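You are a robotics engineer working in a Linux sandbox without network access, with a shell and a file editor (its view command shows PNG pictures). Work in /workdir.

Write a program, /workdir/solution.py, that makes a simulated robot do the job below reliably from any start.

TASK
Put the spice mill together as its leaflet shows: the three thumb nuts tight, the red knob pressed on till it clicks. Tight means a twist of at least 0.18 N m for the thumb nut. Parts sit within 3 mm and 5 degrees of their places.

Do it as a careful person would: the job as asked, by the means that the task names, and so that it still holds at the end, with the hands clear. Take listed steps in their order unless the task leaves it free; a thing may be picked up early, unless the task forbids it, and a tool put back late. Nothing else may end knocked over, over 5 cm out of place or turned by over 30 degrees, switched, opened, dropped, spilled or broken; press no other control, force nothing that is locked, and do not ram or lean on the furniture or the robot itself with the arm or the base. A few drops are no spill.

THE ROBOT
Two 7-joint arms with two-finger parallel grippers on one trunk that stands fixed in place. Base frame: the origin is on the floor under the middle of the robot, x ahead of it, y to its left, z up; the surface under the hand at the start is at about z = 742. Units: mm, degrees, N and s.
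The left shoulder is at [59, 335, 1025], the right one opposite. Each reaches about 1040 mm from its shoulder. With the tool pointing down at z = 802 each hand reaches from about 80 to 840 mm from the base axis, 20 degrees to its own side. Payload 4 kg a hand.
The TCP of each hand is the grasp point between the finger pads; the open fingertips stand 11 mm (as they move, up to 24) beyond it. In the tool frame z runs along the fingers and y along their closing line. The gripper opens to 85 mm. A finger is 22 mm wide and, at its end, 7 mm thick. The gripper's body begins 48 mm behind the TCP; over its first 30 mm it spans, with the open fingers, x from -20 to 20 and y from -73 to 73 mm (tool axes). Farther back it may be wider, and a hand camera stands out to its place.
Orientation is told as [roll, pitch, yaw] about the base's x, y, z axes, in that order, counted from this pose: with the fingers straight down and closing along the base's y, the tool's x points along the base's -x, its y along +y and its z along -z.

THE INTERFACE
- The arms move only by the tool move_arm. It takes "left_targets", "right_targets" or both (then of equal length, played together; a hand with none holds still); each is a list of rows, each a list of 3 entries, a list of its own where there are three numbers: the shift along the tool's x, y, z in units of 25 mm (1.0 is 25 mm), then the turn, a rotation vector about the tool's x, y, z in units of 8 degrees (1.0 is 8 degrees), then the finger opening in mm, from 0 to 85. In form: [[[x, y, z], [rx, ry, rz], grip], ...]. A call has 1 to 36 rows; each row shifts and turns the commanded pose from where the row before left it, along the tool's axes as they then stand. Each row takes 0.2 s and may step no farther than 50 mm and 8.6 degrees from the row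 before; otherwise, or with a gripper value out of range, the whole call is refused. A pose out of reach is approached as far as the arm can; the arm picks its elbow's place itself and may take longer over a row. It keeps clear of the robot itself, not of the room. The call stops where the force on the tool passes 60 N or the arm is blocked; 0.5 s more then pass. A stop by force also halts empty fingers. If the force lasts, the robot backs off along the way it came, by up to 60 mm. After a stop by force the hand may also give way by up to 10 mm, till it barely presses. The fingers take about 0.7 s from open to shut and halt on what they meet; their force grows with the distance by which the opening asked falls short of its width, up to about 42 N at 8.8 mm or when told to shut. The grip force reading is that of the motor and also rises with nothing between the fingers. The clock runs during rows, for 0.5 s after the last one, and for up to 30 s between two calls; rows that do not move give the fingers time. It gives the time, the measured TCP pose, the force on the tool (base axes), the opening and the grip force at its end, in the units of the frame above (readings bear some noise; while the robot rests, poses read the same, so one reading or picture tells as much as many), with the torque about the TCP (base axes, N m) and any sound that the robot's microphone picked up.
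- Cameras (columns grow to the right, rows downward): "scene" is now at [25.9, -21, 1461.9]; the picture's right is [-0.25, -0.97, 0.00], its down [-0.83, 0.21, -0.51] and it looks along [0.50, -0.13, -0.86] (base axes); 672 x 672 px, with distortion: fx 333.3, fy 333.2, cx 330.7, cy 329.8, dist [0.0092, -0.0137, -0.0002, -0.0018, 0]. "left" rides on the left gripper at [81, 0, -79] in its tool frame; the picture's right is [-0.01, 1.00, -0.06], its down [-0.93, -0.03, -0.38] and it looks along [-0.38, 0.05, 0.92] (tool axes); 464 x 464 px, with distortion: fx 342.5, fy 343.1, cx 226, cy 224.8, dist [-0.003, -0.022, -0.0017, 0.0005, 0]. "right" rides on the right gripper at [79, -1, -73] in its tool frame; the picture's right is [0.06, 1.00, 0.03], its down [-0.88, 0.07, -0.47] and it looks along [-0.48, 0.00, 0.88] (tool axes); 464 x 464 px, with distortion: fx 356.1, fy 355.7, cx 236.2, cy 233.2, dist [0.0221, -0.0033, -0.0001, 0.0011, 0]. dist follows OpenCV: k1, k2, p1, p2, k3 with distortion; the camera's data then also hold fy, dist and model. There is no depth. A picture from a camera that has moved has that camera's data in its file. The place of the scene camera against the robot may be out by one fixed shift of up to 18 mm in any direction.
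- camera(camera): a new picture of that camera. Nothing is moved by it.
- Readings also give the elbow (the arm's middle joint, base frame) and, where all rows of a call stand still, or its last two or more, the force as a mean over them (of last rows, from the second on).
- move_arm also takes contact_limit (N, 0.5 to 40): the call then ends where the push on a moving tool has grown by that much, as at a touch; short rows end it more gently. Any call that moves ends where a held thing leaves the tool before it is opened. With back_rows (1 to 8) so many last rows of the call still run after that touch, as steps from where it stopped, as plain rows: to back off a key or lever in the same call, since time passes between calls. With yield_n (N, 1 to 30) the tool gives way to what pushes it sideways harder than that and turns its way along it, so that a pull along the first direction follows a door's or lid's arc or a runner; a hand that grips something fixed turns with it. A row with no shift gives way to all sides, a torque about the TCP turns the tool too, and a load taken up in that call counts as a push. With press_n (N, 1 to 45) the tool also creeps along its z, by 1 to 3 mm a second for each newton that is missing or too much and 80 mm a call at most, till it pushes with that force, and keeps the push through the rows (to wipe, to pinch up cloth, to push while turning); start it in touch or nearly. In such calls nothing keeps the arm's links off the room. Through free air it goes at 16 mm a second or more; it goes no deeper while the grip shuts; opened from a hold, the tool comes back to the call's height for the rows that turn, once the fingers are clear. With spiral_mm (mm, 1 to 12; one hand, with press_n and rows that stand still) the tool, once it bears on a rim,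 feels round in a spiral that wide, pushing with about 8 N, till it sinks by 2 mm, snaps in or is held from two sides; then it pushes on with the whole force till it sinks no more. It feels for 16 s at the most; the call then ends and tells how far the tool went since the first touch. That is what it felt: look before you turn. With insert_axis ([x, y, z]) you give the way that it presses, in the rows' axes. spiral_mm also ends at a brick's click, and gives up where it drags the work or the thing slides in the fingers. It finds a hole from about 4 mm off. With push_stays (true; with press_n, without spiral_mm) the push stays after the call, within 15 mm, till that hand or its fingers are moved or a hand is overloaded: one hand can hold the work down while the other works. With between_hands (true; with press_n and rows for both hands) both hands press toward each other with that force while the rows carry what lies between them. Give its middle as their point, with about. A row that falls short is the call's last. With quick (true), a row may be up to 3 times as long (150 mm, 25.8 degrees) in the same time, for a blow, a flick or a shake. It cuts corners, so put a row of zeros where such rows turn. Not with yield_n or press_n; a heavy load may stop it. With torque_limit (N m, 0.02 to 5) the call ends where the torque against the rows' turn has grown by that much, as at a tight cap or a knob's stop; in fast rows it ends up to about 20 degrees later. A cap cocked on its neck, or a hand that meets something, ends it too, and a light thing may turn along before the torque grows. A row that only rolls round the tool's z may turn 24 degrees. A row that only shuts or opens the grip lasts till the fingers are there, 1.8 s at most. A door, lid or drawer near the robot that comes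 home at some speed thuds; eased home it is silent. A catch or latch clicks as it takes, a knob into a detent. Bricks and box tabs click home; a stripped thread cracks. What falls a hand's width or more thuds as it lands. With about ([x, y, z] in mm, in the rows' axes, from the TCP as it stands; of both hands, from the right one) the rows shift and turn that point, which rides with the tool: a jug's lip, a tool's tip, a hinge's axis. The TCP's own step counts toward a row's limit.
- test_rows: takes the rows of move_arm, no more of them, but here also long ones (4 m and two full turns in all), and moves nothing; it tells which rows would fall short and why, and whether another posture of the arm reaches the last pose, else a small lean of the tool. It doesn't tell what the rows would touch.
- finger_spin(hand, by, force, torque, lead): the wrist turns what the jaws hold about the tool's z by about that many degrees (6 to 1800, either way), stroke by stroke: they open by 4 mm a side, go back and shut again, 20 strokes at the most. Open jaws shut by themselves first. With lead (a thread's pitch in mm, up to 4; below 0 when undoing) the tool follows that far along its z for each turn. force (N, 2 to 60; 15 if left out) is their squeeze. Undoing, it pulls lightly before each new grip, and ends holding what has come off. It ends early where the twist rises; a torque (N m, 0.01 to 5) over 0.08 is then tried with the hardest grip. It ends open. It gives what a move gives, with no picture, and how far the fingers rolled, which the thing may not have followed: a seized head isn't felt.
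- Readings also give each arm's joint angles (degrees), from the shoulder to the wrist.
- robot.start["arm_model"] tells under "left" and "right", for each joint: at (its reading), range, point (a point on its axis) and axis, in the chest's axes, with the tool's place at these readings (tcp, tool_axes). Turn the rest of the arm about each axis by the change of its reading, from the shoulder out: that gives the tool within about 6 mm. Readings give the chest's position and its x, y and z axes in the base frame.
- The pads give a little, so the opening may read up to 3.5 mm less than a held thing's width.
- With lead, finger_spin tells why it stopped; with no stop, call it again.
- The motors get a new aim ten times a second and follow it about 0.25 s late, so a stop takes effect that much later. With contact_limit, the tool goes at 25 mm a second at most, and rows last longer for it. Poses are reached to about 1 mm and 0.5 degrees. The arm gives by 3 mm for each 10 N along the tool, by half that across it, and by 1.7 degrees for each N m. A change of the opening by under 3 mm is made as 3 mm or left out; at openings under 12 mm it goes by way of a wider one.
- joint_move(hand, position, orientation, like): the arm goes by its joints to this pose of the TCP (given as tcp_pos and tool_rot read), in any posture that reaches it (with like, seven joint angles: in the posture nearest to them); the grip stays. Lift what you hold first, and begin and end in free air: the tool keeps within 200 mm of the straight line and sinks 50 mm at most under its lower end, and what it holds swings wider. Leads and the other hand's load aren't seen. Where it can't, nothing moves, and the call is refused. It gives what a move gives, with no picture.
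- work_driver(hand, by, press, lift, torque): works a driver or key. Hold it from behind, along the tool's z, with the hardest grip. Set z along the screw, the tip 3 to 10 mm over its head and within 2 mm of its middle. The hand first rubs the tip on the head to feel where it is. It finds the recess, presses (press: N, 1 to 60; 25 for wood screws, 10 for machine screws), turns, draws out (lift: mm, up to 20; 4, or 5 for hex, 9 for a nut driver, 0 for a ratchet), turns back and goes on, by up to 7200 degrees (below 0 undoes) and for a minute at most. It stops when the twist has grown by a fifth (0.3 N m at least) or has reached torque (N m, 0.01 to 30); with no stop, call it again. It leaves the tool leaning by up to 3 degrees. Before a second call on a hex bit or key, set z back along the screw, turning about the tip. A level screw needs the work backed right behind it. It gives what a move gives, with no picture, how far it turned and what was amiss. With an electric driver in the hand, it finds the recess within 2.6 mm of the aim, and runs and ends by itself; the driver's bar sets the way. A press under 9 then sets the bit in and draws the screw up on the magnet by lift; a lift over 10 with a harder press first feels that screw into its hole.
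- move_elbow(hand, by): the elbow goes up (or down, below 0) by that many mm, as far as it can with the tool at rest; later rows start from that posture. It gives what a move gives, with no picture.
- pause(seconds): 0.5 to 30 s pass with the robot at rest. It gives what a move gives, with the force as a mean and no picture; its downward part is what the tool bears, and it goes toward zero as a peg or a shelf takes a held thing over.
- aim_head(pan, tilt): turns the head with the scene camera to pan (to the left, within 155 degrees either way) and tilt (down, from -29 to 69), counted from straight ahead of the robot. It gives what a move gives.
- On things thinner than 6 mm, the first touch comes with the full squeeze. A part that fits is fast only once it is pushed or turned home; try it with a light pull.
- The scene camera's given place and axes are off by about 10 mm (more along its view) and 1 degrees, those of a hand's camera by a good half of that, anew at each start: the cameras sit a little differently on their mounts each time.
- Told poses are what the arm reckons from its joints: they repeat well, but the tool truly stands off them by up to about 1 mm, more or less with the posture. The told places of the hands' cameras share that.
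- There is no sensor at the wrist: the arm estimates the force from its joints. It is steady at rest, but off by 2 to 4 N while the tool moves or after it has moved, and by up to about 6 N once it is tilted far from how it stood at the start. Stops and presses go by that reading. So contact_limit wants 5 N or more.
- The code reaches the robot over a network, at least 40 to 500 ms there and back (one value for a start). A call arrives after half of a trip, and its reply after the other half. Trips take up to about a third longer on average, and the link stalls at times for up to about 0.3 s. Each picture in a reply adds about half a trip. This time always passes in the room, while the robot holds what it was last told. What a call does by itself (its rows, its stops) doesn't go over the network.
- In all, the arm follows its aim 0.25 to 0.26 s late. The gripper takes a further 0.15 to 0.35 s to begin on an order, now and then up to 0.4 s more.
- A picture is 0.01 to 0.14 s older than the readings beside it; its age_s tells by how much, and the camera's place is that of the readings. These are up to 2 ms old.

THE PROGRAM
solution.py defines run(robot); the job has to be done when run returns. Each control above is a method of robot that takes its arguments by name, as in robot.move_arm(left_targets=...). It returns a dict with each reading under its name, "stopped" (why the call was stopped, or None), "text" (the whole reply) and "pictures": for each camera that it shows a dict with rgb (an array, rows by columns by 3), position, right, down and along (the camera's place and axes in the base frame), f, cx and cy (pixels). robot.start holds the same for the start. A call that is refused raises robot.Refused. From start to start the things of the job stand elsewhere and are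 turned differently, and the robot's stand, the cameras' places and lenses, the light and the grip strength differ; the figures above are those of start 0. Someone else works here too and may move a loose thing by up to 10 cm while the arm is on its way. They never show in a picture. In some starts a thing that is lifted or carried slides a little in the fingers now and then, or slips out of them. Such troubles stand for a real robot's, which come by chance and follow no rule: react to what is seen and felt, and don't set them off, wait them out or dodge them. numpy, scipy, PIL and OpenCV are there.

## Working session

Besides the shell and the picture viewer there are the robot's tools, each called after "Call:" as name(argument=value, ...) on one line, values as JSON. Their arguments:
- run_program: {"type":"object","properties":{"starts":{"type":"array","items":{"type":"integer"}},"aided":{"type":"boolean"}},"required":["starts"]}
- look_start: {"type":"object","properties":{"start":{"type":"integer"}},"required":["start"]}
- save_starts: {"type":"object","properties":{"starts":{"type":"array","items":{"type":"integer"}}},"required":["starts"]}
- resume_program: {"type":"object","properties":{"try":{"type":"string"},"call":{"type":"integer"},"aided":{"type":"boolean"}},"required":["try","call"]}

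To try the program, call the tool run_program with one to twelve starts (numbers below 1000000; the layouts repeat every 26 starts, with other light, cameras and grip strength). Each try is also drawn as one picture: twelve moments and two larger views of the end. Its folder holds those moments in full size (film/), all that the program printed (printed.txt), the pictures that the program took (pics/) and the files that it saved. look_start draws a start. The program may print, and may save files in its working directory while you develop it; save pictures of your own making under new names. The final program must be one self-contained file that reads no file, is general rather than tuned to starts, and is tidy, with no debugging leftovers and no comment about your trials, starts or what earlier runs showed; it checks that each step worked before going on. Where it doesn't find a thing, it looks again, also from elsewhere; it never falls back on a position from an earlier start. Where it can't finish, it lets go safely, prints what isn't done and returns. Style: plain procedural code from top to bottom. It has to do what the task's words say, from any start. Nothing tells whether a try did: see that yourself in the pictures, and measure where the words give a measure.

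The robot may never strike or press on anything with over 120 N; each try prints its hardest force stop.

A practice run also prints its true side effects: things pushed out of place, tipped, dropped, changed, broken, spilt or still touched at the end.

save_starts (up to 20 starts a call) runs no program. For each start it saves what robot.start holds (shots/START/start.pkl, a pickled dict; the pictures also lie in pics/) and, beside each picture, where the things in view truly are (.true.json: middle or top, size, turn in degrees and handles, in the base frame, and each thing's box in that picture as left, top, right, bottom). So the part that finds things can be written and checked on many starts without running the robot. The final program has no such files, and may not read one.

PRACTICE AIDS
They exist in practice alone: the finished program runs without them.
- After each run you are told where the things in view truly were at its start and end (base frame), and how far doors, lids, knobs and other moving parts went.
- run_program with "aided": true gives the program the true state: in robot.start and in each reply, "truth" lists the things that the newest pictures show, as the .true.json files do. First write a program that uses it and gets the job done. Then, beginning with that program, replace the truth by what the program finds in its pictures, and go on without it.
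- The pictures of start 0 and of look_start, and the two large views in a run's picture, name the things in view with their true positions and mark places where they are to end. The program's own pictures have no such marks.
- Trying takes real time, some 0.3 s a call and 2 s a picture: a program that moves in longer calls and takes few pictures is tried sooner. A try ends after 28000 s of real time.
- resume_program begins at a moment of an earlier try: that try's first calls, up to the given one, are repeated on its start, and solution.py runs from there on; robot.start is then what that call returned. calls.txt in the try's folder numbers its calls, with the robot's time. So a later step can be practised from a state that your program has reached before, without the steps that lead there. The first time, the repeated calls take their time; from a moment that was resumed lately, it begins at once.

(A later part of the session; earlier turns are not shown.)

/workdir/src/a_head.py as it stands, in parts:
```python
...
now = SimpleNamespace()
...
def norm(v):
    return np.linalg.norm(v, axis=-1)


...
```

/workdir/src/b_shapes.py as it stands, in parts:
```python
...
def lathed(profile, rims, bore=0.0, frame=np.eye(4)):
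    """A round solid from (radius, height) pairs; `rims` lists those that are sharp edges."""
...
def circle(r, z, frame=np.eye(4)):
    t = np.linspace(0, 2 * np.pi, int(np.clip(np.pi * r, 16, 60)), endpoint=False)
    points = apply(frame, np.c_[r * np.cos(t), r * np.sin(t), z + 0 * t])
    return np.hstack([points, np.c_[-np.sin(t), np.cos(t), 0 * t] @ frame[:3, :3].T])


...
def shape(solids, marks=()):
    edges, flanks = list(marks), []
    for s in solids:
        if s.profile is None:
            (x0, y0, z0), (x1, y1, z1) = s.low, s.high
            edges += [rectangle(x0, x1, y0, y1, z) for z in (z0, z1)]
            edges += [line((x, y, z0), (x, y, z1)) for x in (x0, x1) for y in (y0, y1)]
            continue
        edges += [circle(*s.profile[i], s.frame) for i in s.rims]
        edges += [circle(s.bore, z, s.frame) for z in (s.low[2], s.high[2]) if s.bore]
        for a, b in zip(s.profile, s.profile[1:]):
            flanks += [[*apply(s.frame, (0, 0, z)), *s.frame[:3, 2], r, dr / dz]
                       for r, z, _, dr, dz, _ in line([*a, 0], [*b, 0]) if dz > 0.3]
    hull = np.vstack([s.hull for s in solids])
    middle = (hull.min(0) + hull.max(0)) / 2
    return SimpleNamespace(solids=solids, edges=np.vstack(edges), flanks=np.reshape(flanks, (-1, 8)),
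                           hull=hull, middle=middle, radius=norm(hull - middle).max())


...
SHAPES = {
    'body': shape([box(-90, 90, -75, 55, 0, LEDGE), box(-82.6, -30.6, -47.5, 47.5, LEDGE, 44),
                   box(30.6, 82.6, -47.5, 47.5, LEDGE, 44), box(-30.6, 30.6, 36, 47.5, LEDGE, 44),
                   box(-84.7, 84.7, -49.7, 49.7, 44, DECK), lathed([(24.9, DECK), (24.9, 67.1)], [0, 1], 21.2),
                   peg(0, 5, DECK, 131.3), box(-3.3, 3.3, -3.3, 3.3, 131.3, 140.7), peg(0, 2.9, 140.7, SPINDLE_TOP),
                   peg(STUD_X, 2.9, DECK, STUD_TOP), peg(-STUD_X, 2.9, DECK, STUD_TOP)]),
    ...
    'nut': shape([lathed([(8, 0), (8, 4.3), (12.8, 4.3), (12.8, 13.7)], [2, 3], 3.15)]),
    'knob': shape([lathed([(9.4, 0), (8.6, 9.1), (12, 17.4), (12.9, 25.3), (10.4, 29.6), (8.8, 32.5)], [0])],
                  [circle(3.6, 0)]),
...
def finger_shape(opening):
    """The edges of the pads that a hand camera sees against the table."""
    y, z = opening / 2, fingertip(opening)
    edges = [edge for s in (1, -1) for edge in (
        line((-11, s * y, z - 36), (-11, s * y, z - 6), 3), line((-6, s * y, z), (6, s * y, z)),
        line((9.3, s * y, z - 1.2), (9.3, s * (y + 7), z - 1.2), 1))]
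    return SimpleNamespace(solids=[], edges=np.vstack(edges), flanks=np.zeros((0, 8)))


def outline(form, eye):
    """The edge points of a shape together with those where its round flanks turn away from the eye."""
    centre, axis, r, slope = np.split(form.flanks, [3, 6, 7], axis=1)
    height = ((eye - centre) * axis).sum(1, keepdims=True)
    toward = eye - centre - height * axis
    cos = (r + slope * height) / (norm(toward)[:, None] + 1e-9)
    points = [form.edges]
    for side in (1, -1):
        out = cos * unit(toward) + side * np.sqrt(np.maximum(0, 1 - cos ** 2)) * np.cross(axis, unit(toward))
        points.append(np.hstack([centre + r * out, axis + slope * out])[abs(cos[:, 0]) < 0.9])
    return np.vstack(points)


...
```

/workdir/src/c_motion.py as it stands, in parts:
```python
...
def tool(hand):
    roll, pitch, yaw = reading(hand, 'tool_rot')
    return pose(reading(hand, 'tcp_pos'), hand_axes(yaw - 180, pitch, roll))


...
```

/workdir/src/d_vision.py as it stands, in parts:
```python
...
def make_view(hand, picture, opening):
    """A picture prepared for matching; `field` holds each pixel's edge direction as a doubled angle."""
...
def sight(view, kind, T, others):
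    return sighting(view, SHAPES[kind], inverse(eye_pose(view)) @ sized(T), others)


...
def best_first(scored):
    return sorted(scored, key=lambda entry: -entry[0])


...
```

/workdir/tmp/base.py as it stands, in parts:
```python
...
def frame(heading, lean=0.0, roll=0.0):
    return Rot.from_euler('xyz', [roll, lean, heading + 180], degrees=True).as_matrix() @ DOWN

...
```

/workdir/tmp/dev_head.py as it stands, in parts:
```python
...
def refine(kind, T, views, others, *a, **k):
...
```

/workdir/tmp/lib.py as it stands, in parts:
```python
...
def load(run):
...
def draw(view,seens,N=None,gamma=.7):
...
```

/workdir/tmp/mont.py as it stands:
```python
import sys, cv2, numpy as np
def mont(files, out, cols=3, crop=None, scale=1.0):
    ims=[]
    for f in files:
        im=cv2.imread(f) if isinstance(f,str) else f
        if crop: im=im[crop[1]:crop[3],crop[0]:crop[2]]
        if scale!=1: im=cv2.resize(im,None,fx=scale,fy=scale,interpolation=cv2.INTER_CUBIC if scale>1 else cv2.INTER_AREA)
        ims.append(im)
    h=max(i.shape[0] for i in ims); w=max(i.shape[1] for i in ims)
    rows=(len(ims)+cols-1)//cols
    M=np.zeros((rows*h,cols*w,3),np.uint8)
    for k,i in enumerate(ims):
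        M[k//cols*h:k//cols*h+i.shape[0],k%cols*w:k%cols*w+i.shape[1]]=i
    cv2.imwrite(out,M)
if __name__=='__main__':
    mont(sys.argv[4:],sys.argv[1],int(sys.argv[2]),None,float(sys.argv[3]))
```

View /workdir/tmp/m.png

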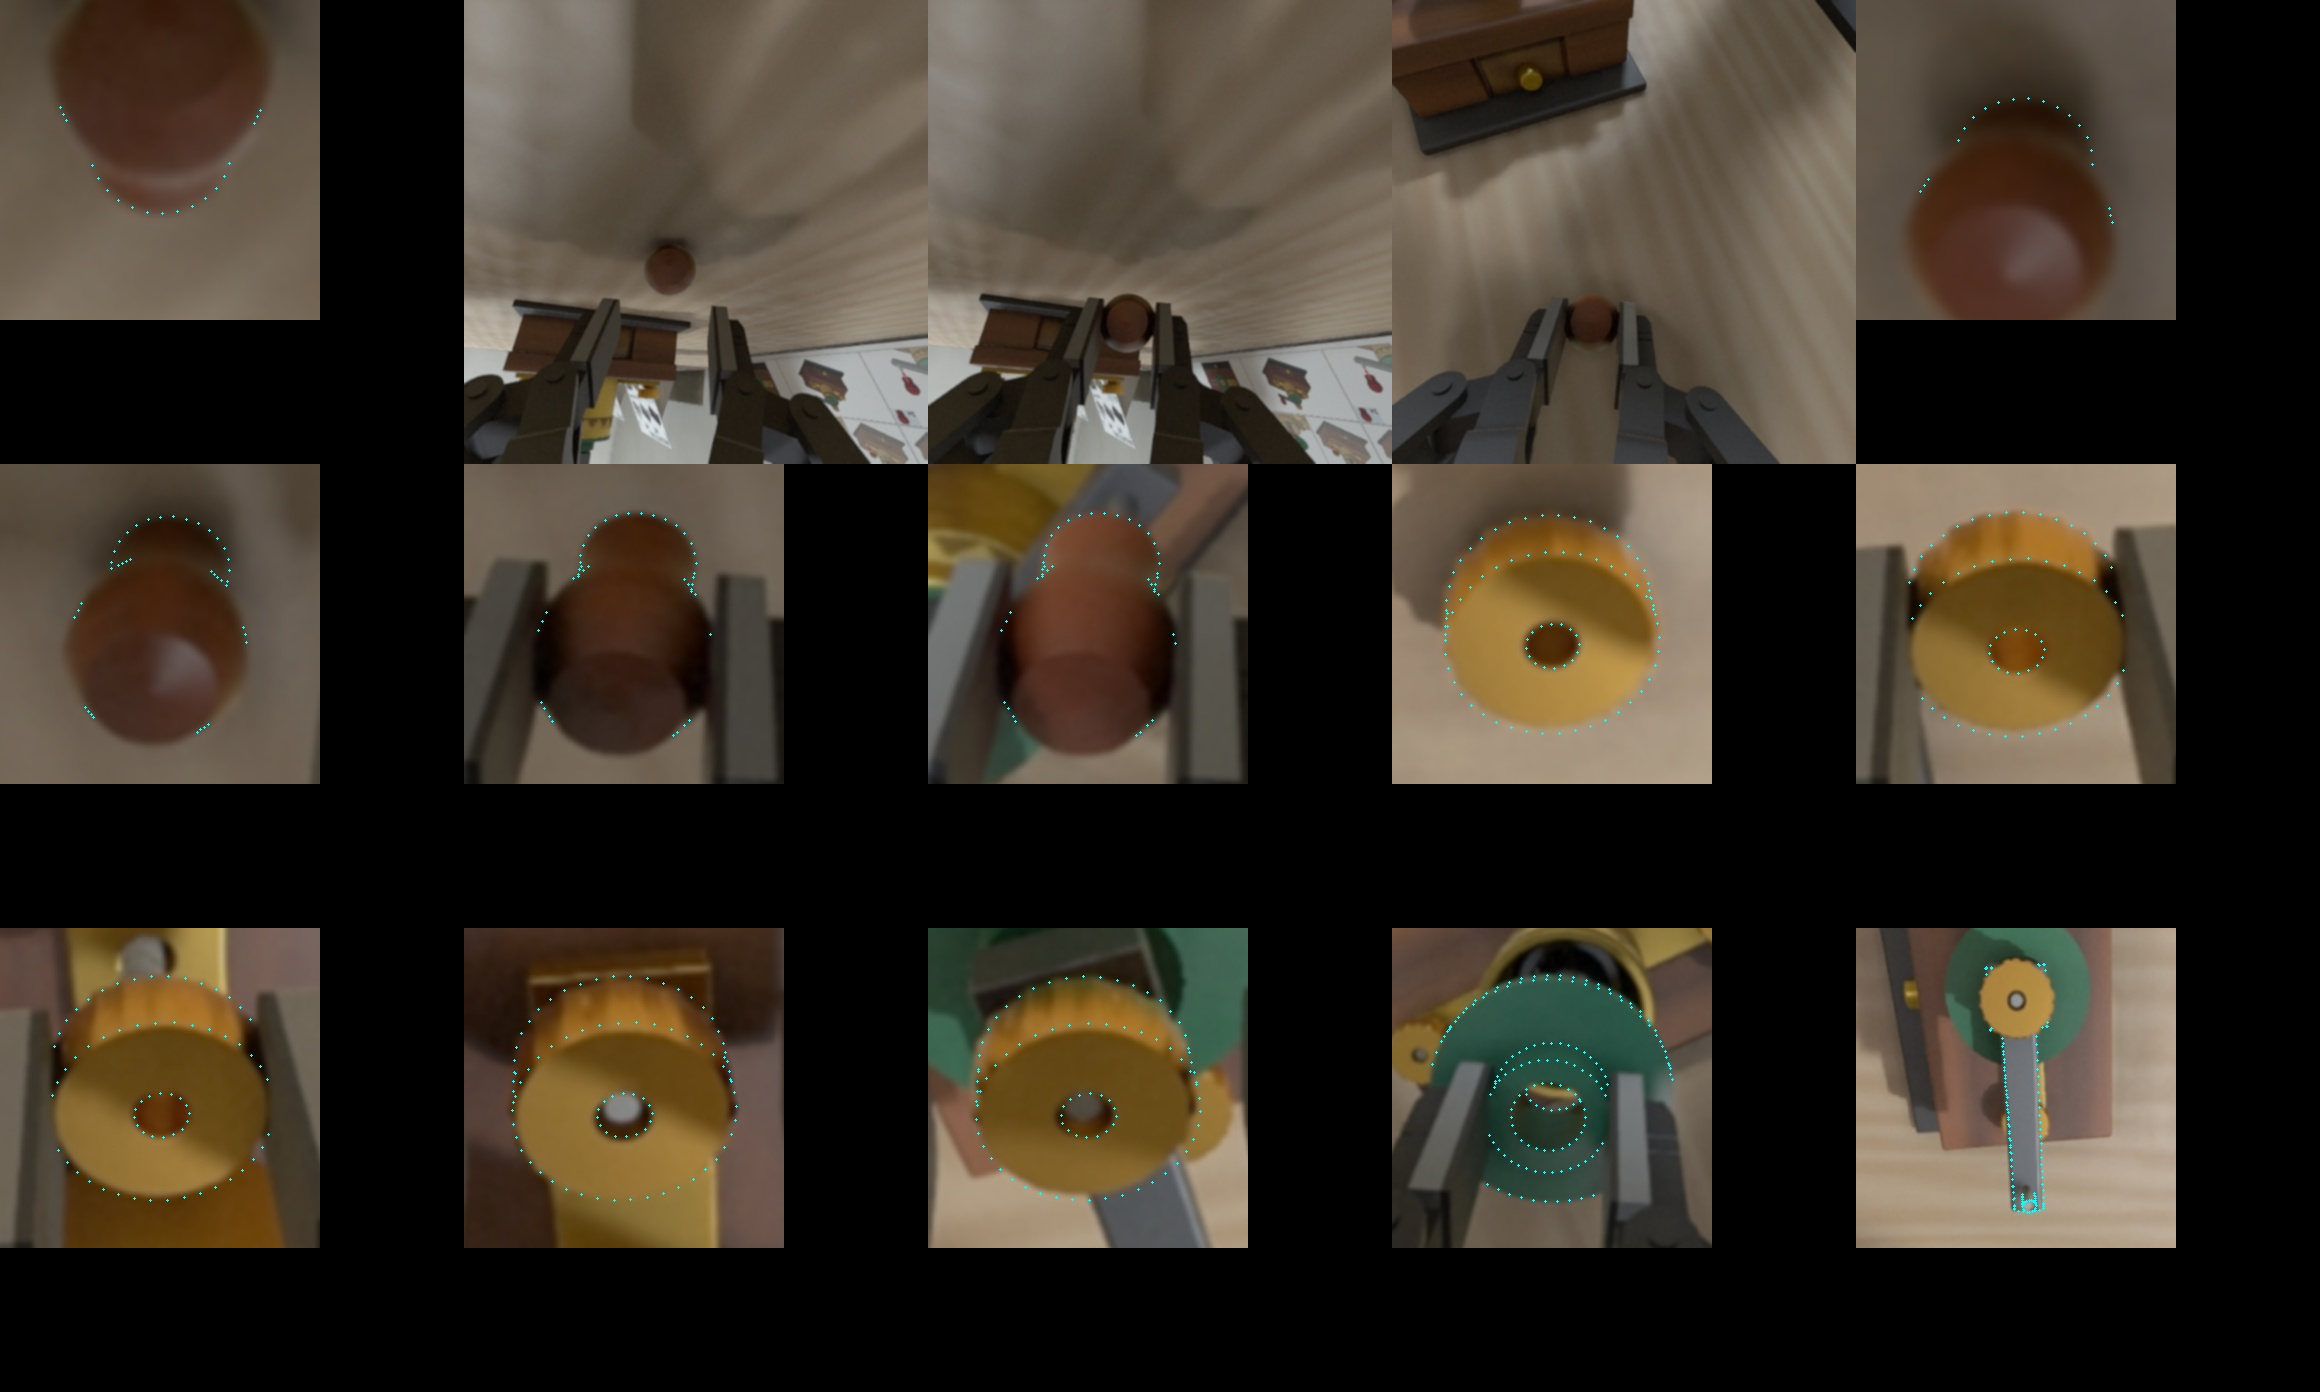

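```bash
cd /workdir && python3 - <<'EOF'
p='src/b_shapes.py'; s=open(p).read()
s=s.replace("    edges, flanks = list(marks), []\n","    edges, flanks, bends = list(marks), [], []\n")
s=s.replace("""    hull = np.vstack([s.hull for s in solids])
    middle =""","""        for i in set(range(1, len(s.profile) - 1)) - set(s.rims):
            ring, axis = circle(*s.profile[i], s.frame), s.frame[:3, 2]
            faces = [dz * np.cross(ring[:, 3:], axis) - dr * axis for dr, dz in np.diff(s.profile[i - 1:i + 2], axis=0)]
            bends += list(np.hstack([ring, *faces]))
    hull = np.vstack([s.hull for s in solids])
    middle =""")
s=s.replace("""                           hull=hull, middle=middle, radius""","""                           bends=np.reshape(bends, (-1, 12)), hull=hull, middle=middle, radius""")
s=s.replace("flanks=np.zeros((0, 8)))","flanks=np.zeros((0, 8)), bends=np.zeros((0, 12)))")
s=s.replace("""    points = [form.edges]
""","""    facing = ((eye - form.bends[:, None, :3]) * form.bends[:, 6:].reshape(-1, 2, 3)).sum(2)
    points = [form.edges, form.bends[facing.prod(1) < 0, :6]]
""")
s=s.replace("(10.4, 29.6), (8.8, 32.5)], [0])]","(10.4, 29.6), (8.8, 32.5)], [0, 5])]")
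open(p,'w').write(s)
EOF
ls runs/021_start4/pics | wc -l; ls runs/021_start4/pics | tail -4; cat runs/021_start4/pics/$(ls runs/021_start4/pics | tail -2 | head -1); grep -c camera runs/021_start4/calls.txt
```

```text
242
533_left.json
533_left.png
534_left.json
534_left.png
{"position": [328.4, -134.9, 1013.9], "right": [-0.6254, 0.7803, 0.003], "down": [0.7209, 0.5764, 0.3849], "along": [0.2986, 0.2429, -0.9229], "f": 288.0, "cx": 235.6, "cy": 236.1, "fy": 288.6, "dist": [0.002, -0.0028, -0.0001, 0.0004, 0], "model": "radial", "age_s": 0.114}118
```

```bash
cd /workdir && cat >> tmp/lib.py <<'EOF'
import json
def cp(path):
    n,d=pickle.load(open(path,'rb')); vars(now).update(d); return n
def picview(run,call,opening):
    calls=[int(l.split()[0]) for l in open(run+'/calls.txt') if 'camera' in l]
    pics=sorted(f for f in glob.glob(run+'/pics/*.png') if '/000_' not in f)
    f=pics[calls.index(call)]; p=json.load(open(f[:-3]+'json')); p['rgb']=cv2.imread(f)[:,:,::-1]
    return make_view(f.split('_')[-1][:-4],p,opening)
EOF
cat > tmp/t5.py <<'EOF'
exec(open('/workdir/tmp/lib.py').read())
run='/workdir/runs/021_start4'
cp(run+'/cp_hopper.pkl')
sets=[[picview(run,a,85),picview(run,b,41)] for a,b in ((205,208),(266,269),(388,391))]
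nuts=[min([t for t in now.things if t.kind=='nut'],key=lambda t:norm((t.pose-V[1].tool)[:2,3])).pose for V in sets]
res=[]
for R,rt,zt,zb,rb in itertools.product((12.6,12.9),(11.3,11.6,11.9,12.2),(13.3,13.7,14.1),(3.8,4.3,4.8),(3.15,3.4)):
    SHAPES['nut']=shape([lathed([(8,0),(8,zb),(R,zb),(R,zt-1),(rt,zt)],[2,4],rb)])
    out=[refine('nut',T,V,[],(3,3,.1,.01,.01,.01)) for T,V in zip(nuts,sets)]
    res.append((np.mean([o[0] for o in out]),R,rt,zt,zb,rb))
for r in best_first(res)[:12]: print(np.array(r))
_,R,rt,zt,zb,rb=best_first(res)[0]
SHAPES['nut']=shape([lathed([(8,0),(8,zb),(R,zb),(R,zt-1),(rt,zt)],[2,4],rb)])
ims=[]
for T,V in zip(nuts,sets):
    s,F=refine('nut',T,V,[],(3,3,.1,.01,.01,.01)); print(s,(F-T)[:3,3])
    ims+=[draw(v,[sight(v,'nut',F,[])],160) for v in V[1:]]
k=[t for t in now.things if t.kind=='knob'][0]
V=[picview(run,446,85),picview(run,449,41)]
s,F=refine('knob',k.pose,V,[]); print(s,(F-k.pose)[:3,3]); ims+=[draw(v,[sight(v,'knob',F,[])],160) for v in V]
cp(run+'/cp_knobheld.pkl'); k=now.dev[0]
V=[picview(run,463,85),picview(run,466,41)]
s,F=refine('knob',k.pose,V,[]); print(s,(F-k.pose)[:3,3]); ims+=[draw(v,[sight(v,'knob',F,[])],160) for v in V]
V=[picview(run,471,24.4)]; T=V[0].tool@now.dev[1].held
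s,F=refine('knob',T,V,[]); print(s,(F-T)[:3,3]); ims+=[draw(v,[sight(v,'knob',F,[])],160) for v in V]
cv2.imwrite('/workdir/tmp/m.png',np.vstack([np.hstack(ims[:4]),np.hstack(ims[4:])]))
EOF
python3 tmp/t5.py
```

```text
[ 0.78 12.6  11.9  14.1   4.8   3.15]
[ 0.78 12.6  12.2  13.3   4.3   3.15]
[ 0.78 12.6  12.2  13.7   4.8   3.15]
[ 0.78 12.6  12.2  13.3   4.8   3.15]
[ 0.78 12.6  11.9  13.7   4.8   3.15]
[ 0.78 12.6  12.2  13.3   3.8   3.15]
[ 0.78 12.6  12.2  14.1   4.8   3.15]
[ 0.78 12.6  12.2  13.7   4.3   3.15]
[ 0.77 12.6  11.9  13.7   4.3   3.15]
[ 0.77 12.6  12.2  13.3   4.3   3.4 ]
[ 0.77 12.6  12.2  13.7   4.8   3.4 ]
[ 0.77 12.6  12.2  13.3   4.8   3.4 ]
0.7942803669378263 [0.38 0.68 0.01]
0.7897861317369178 [0.55 1.11 0.02]
0.7704688914709644 [-0.06  0.24 -0.01]
0.4831763030328042 [ 0.52 -0.13  0.16]
0.6180294160747369 [-0.05 -0.11 -0.08]
0.6171740839262465 [-0.07 -0.13 -0.11]
```

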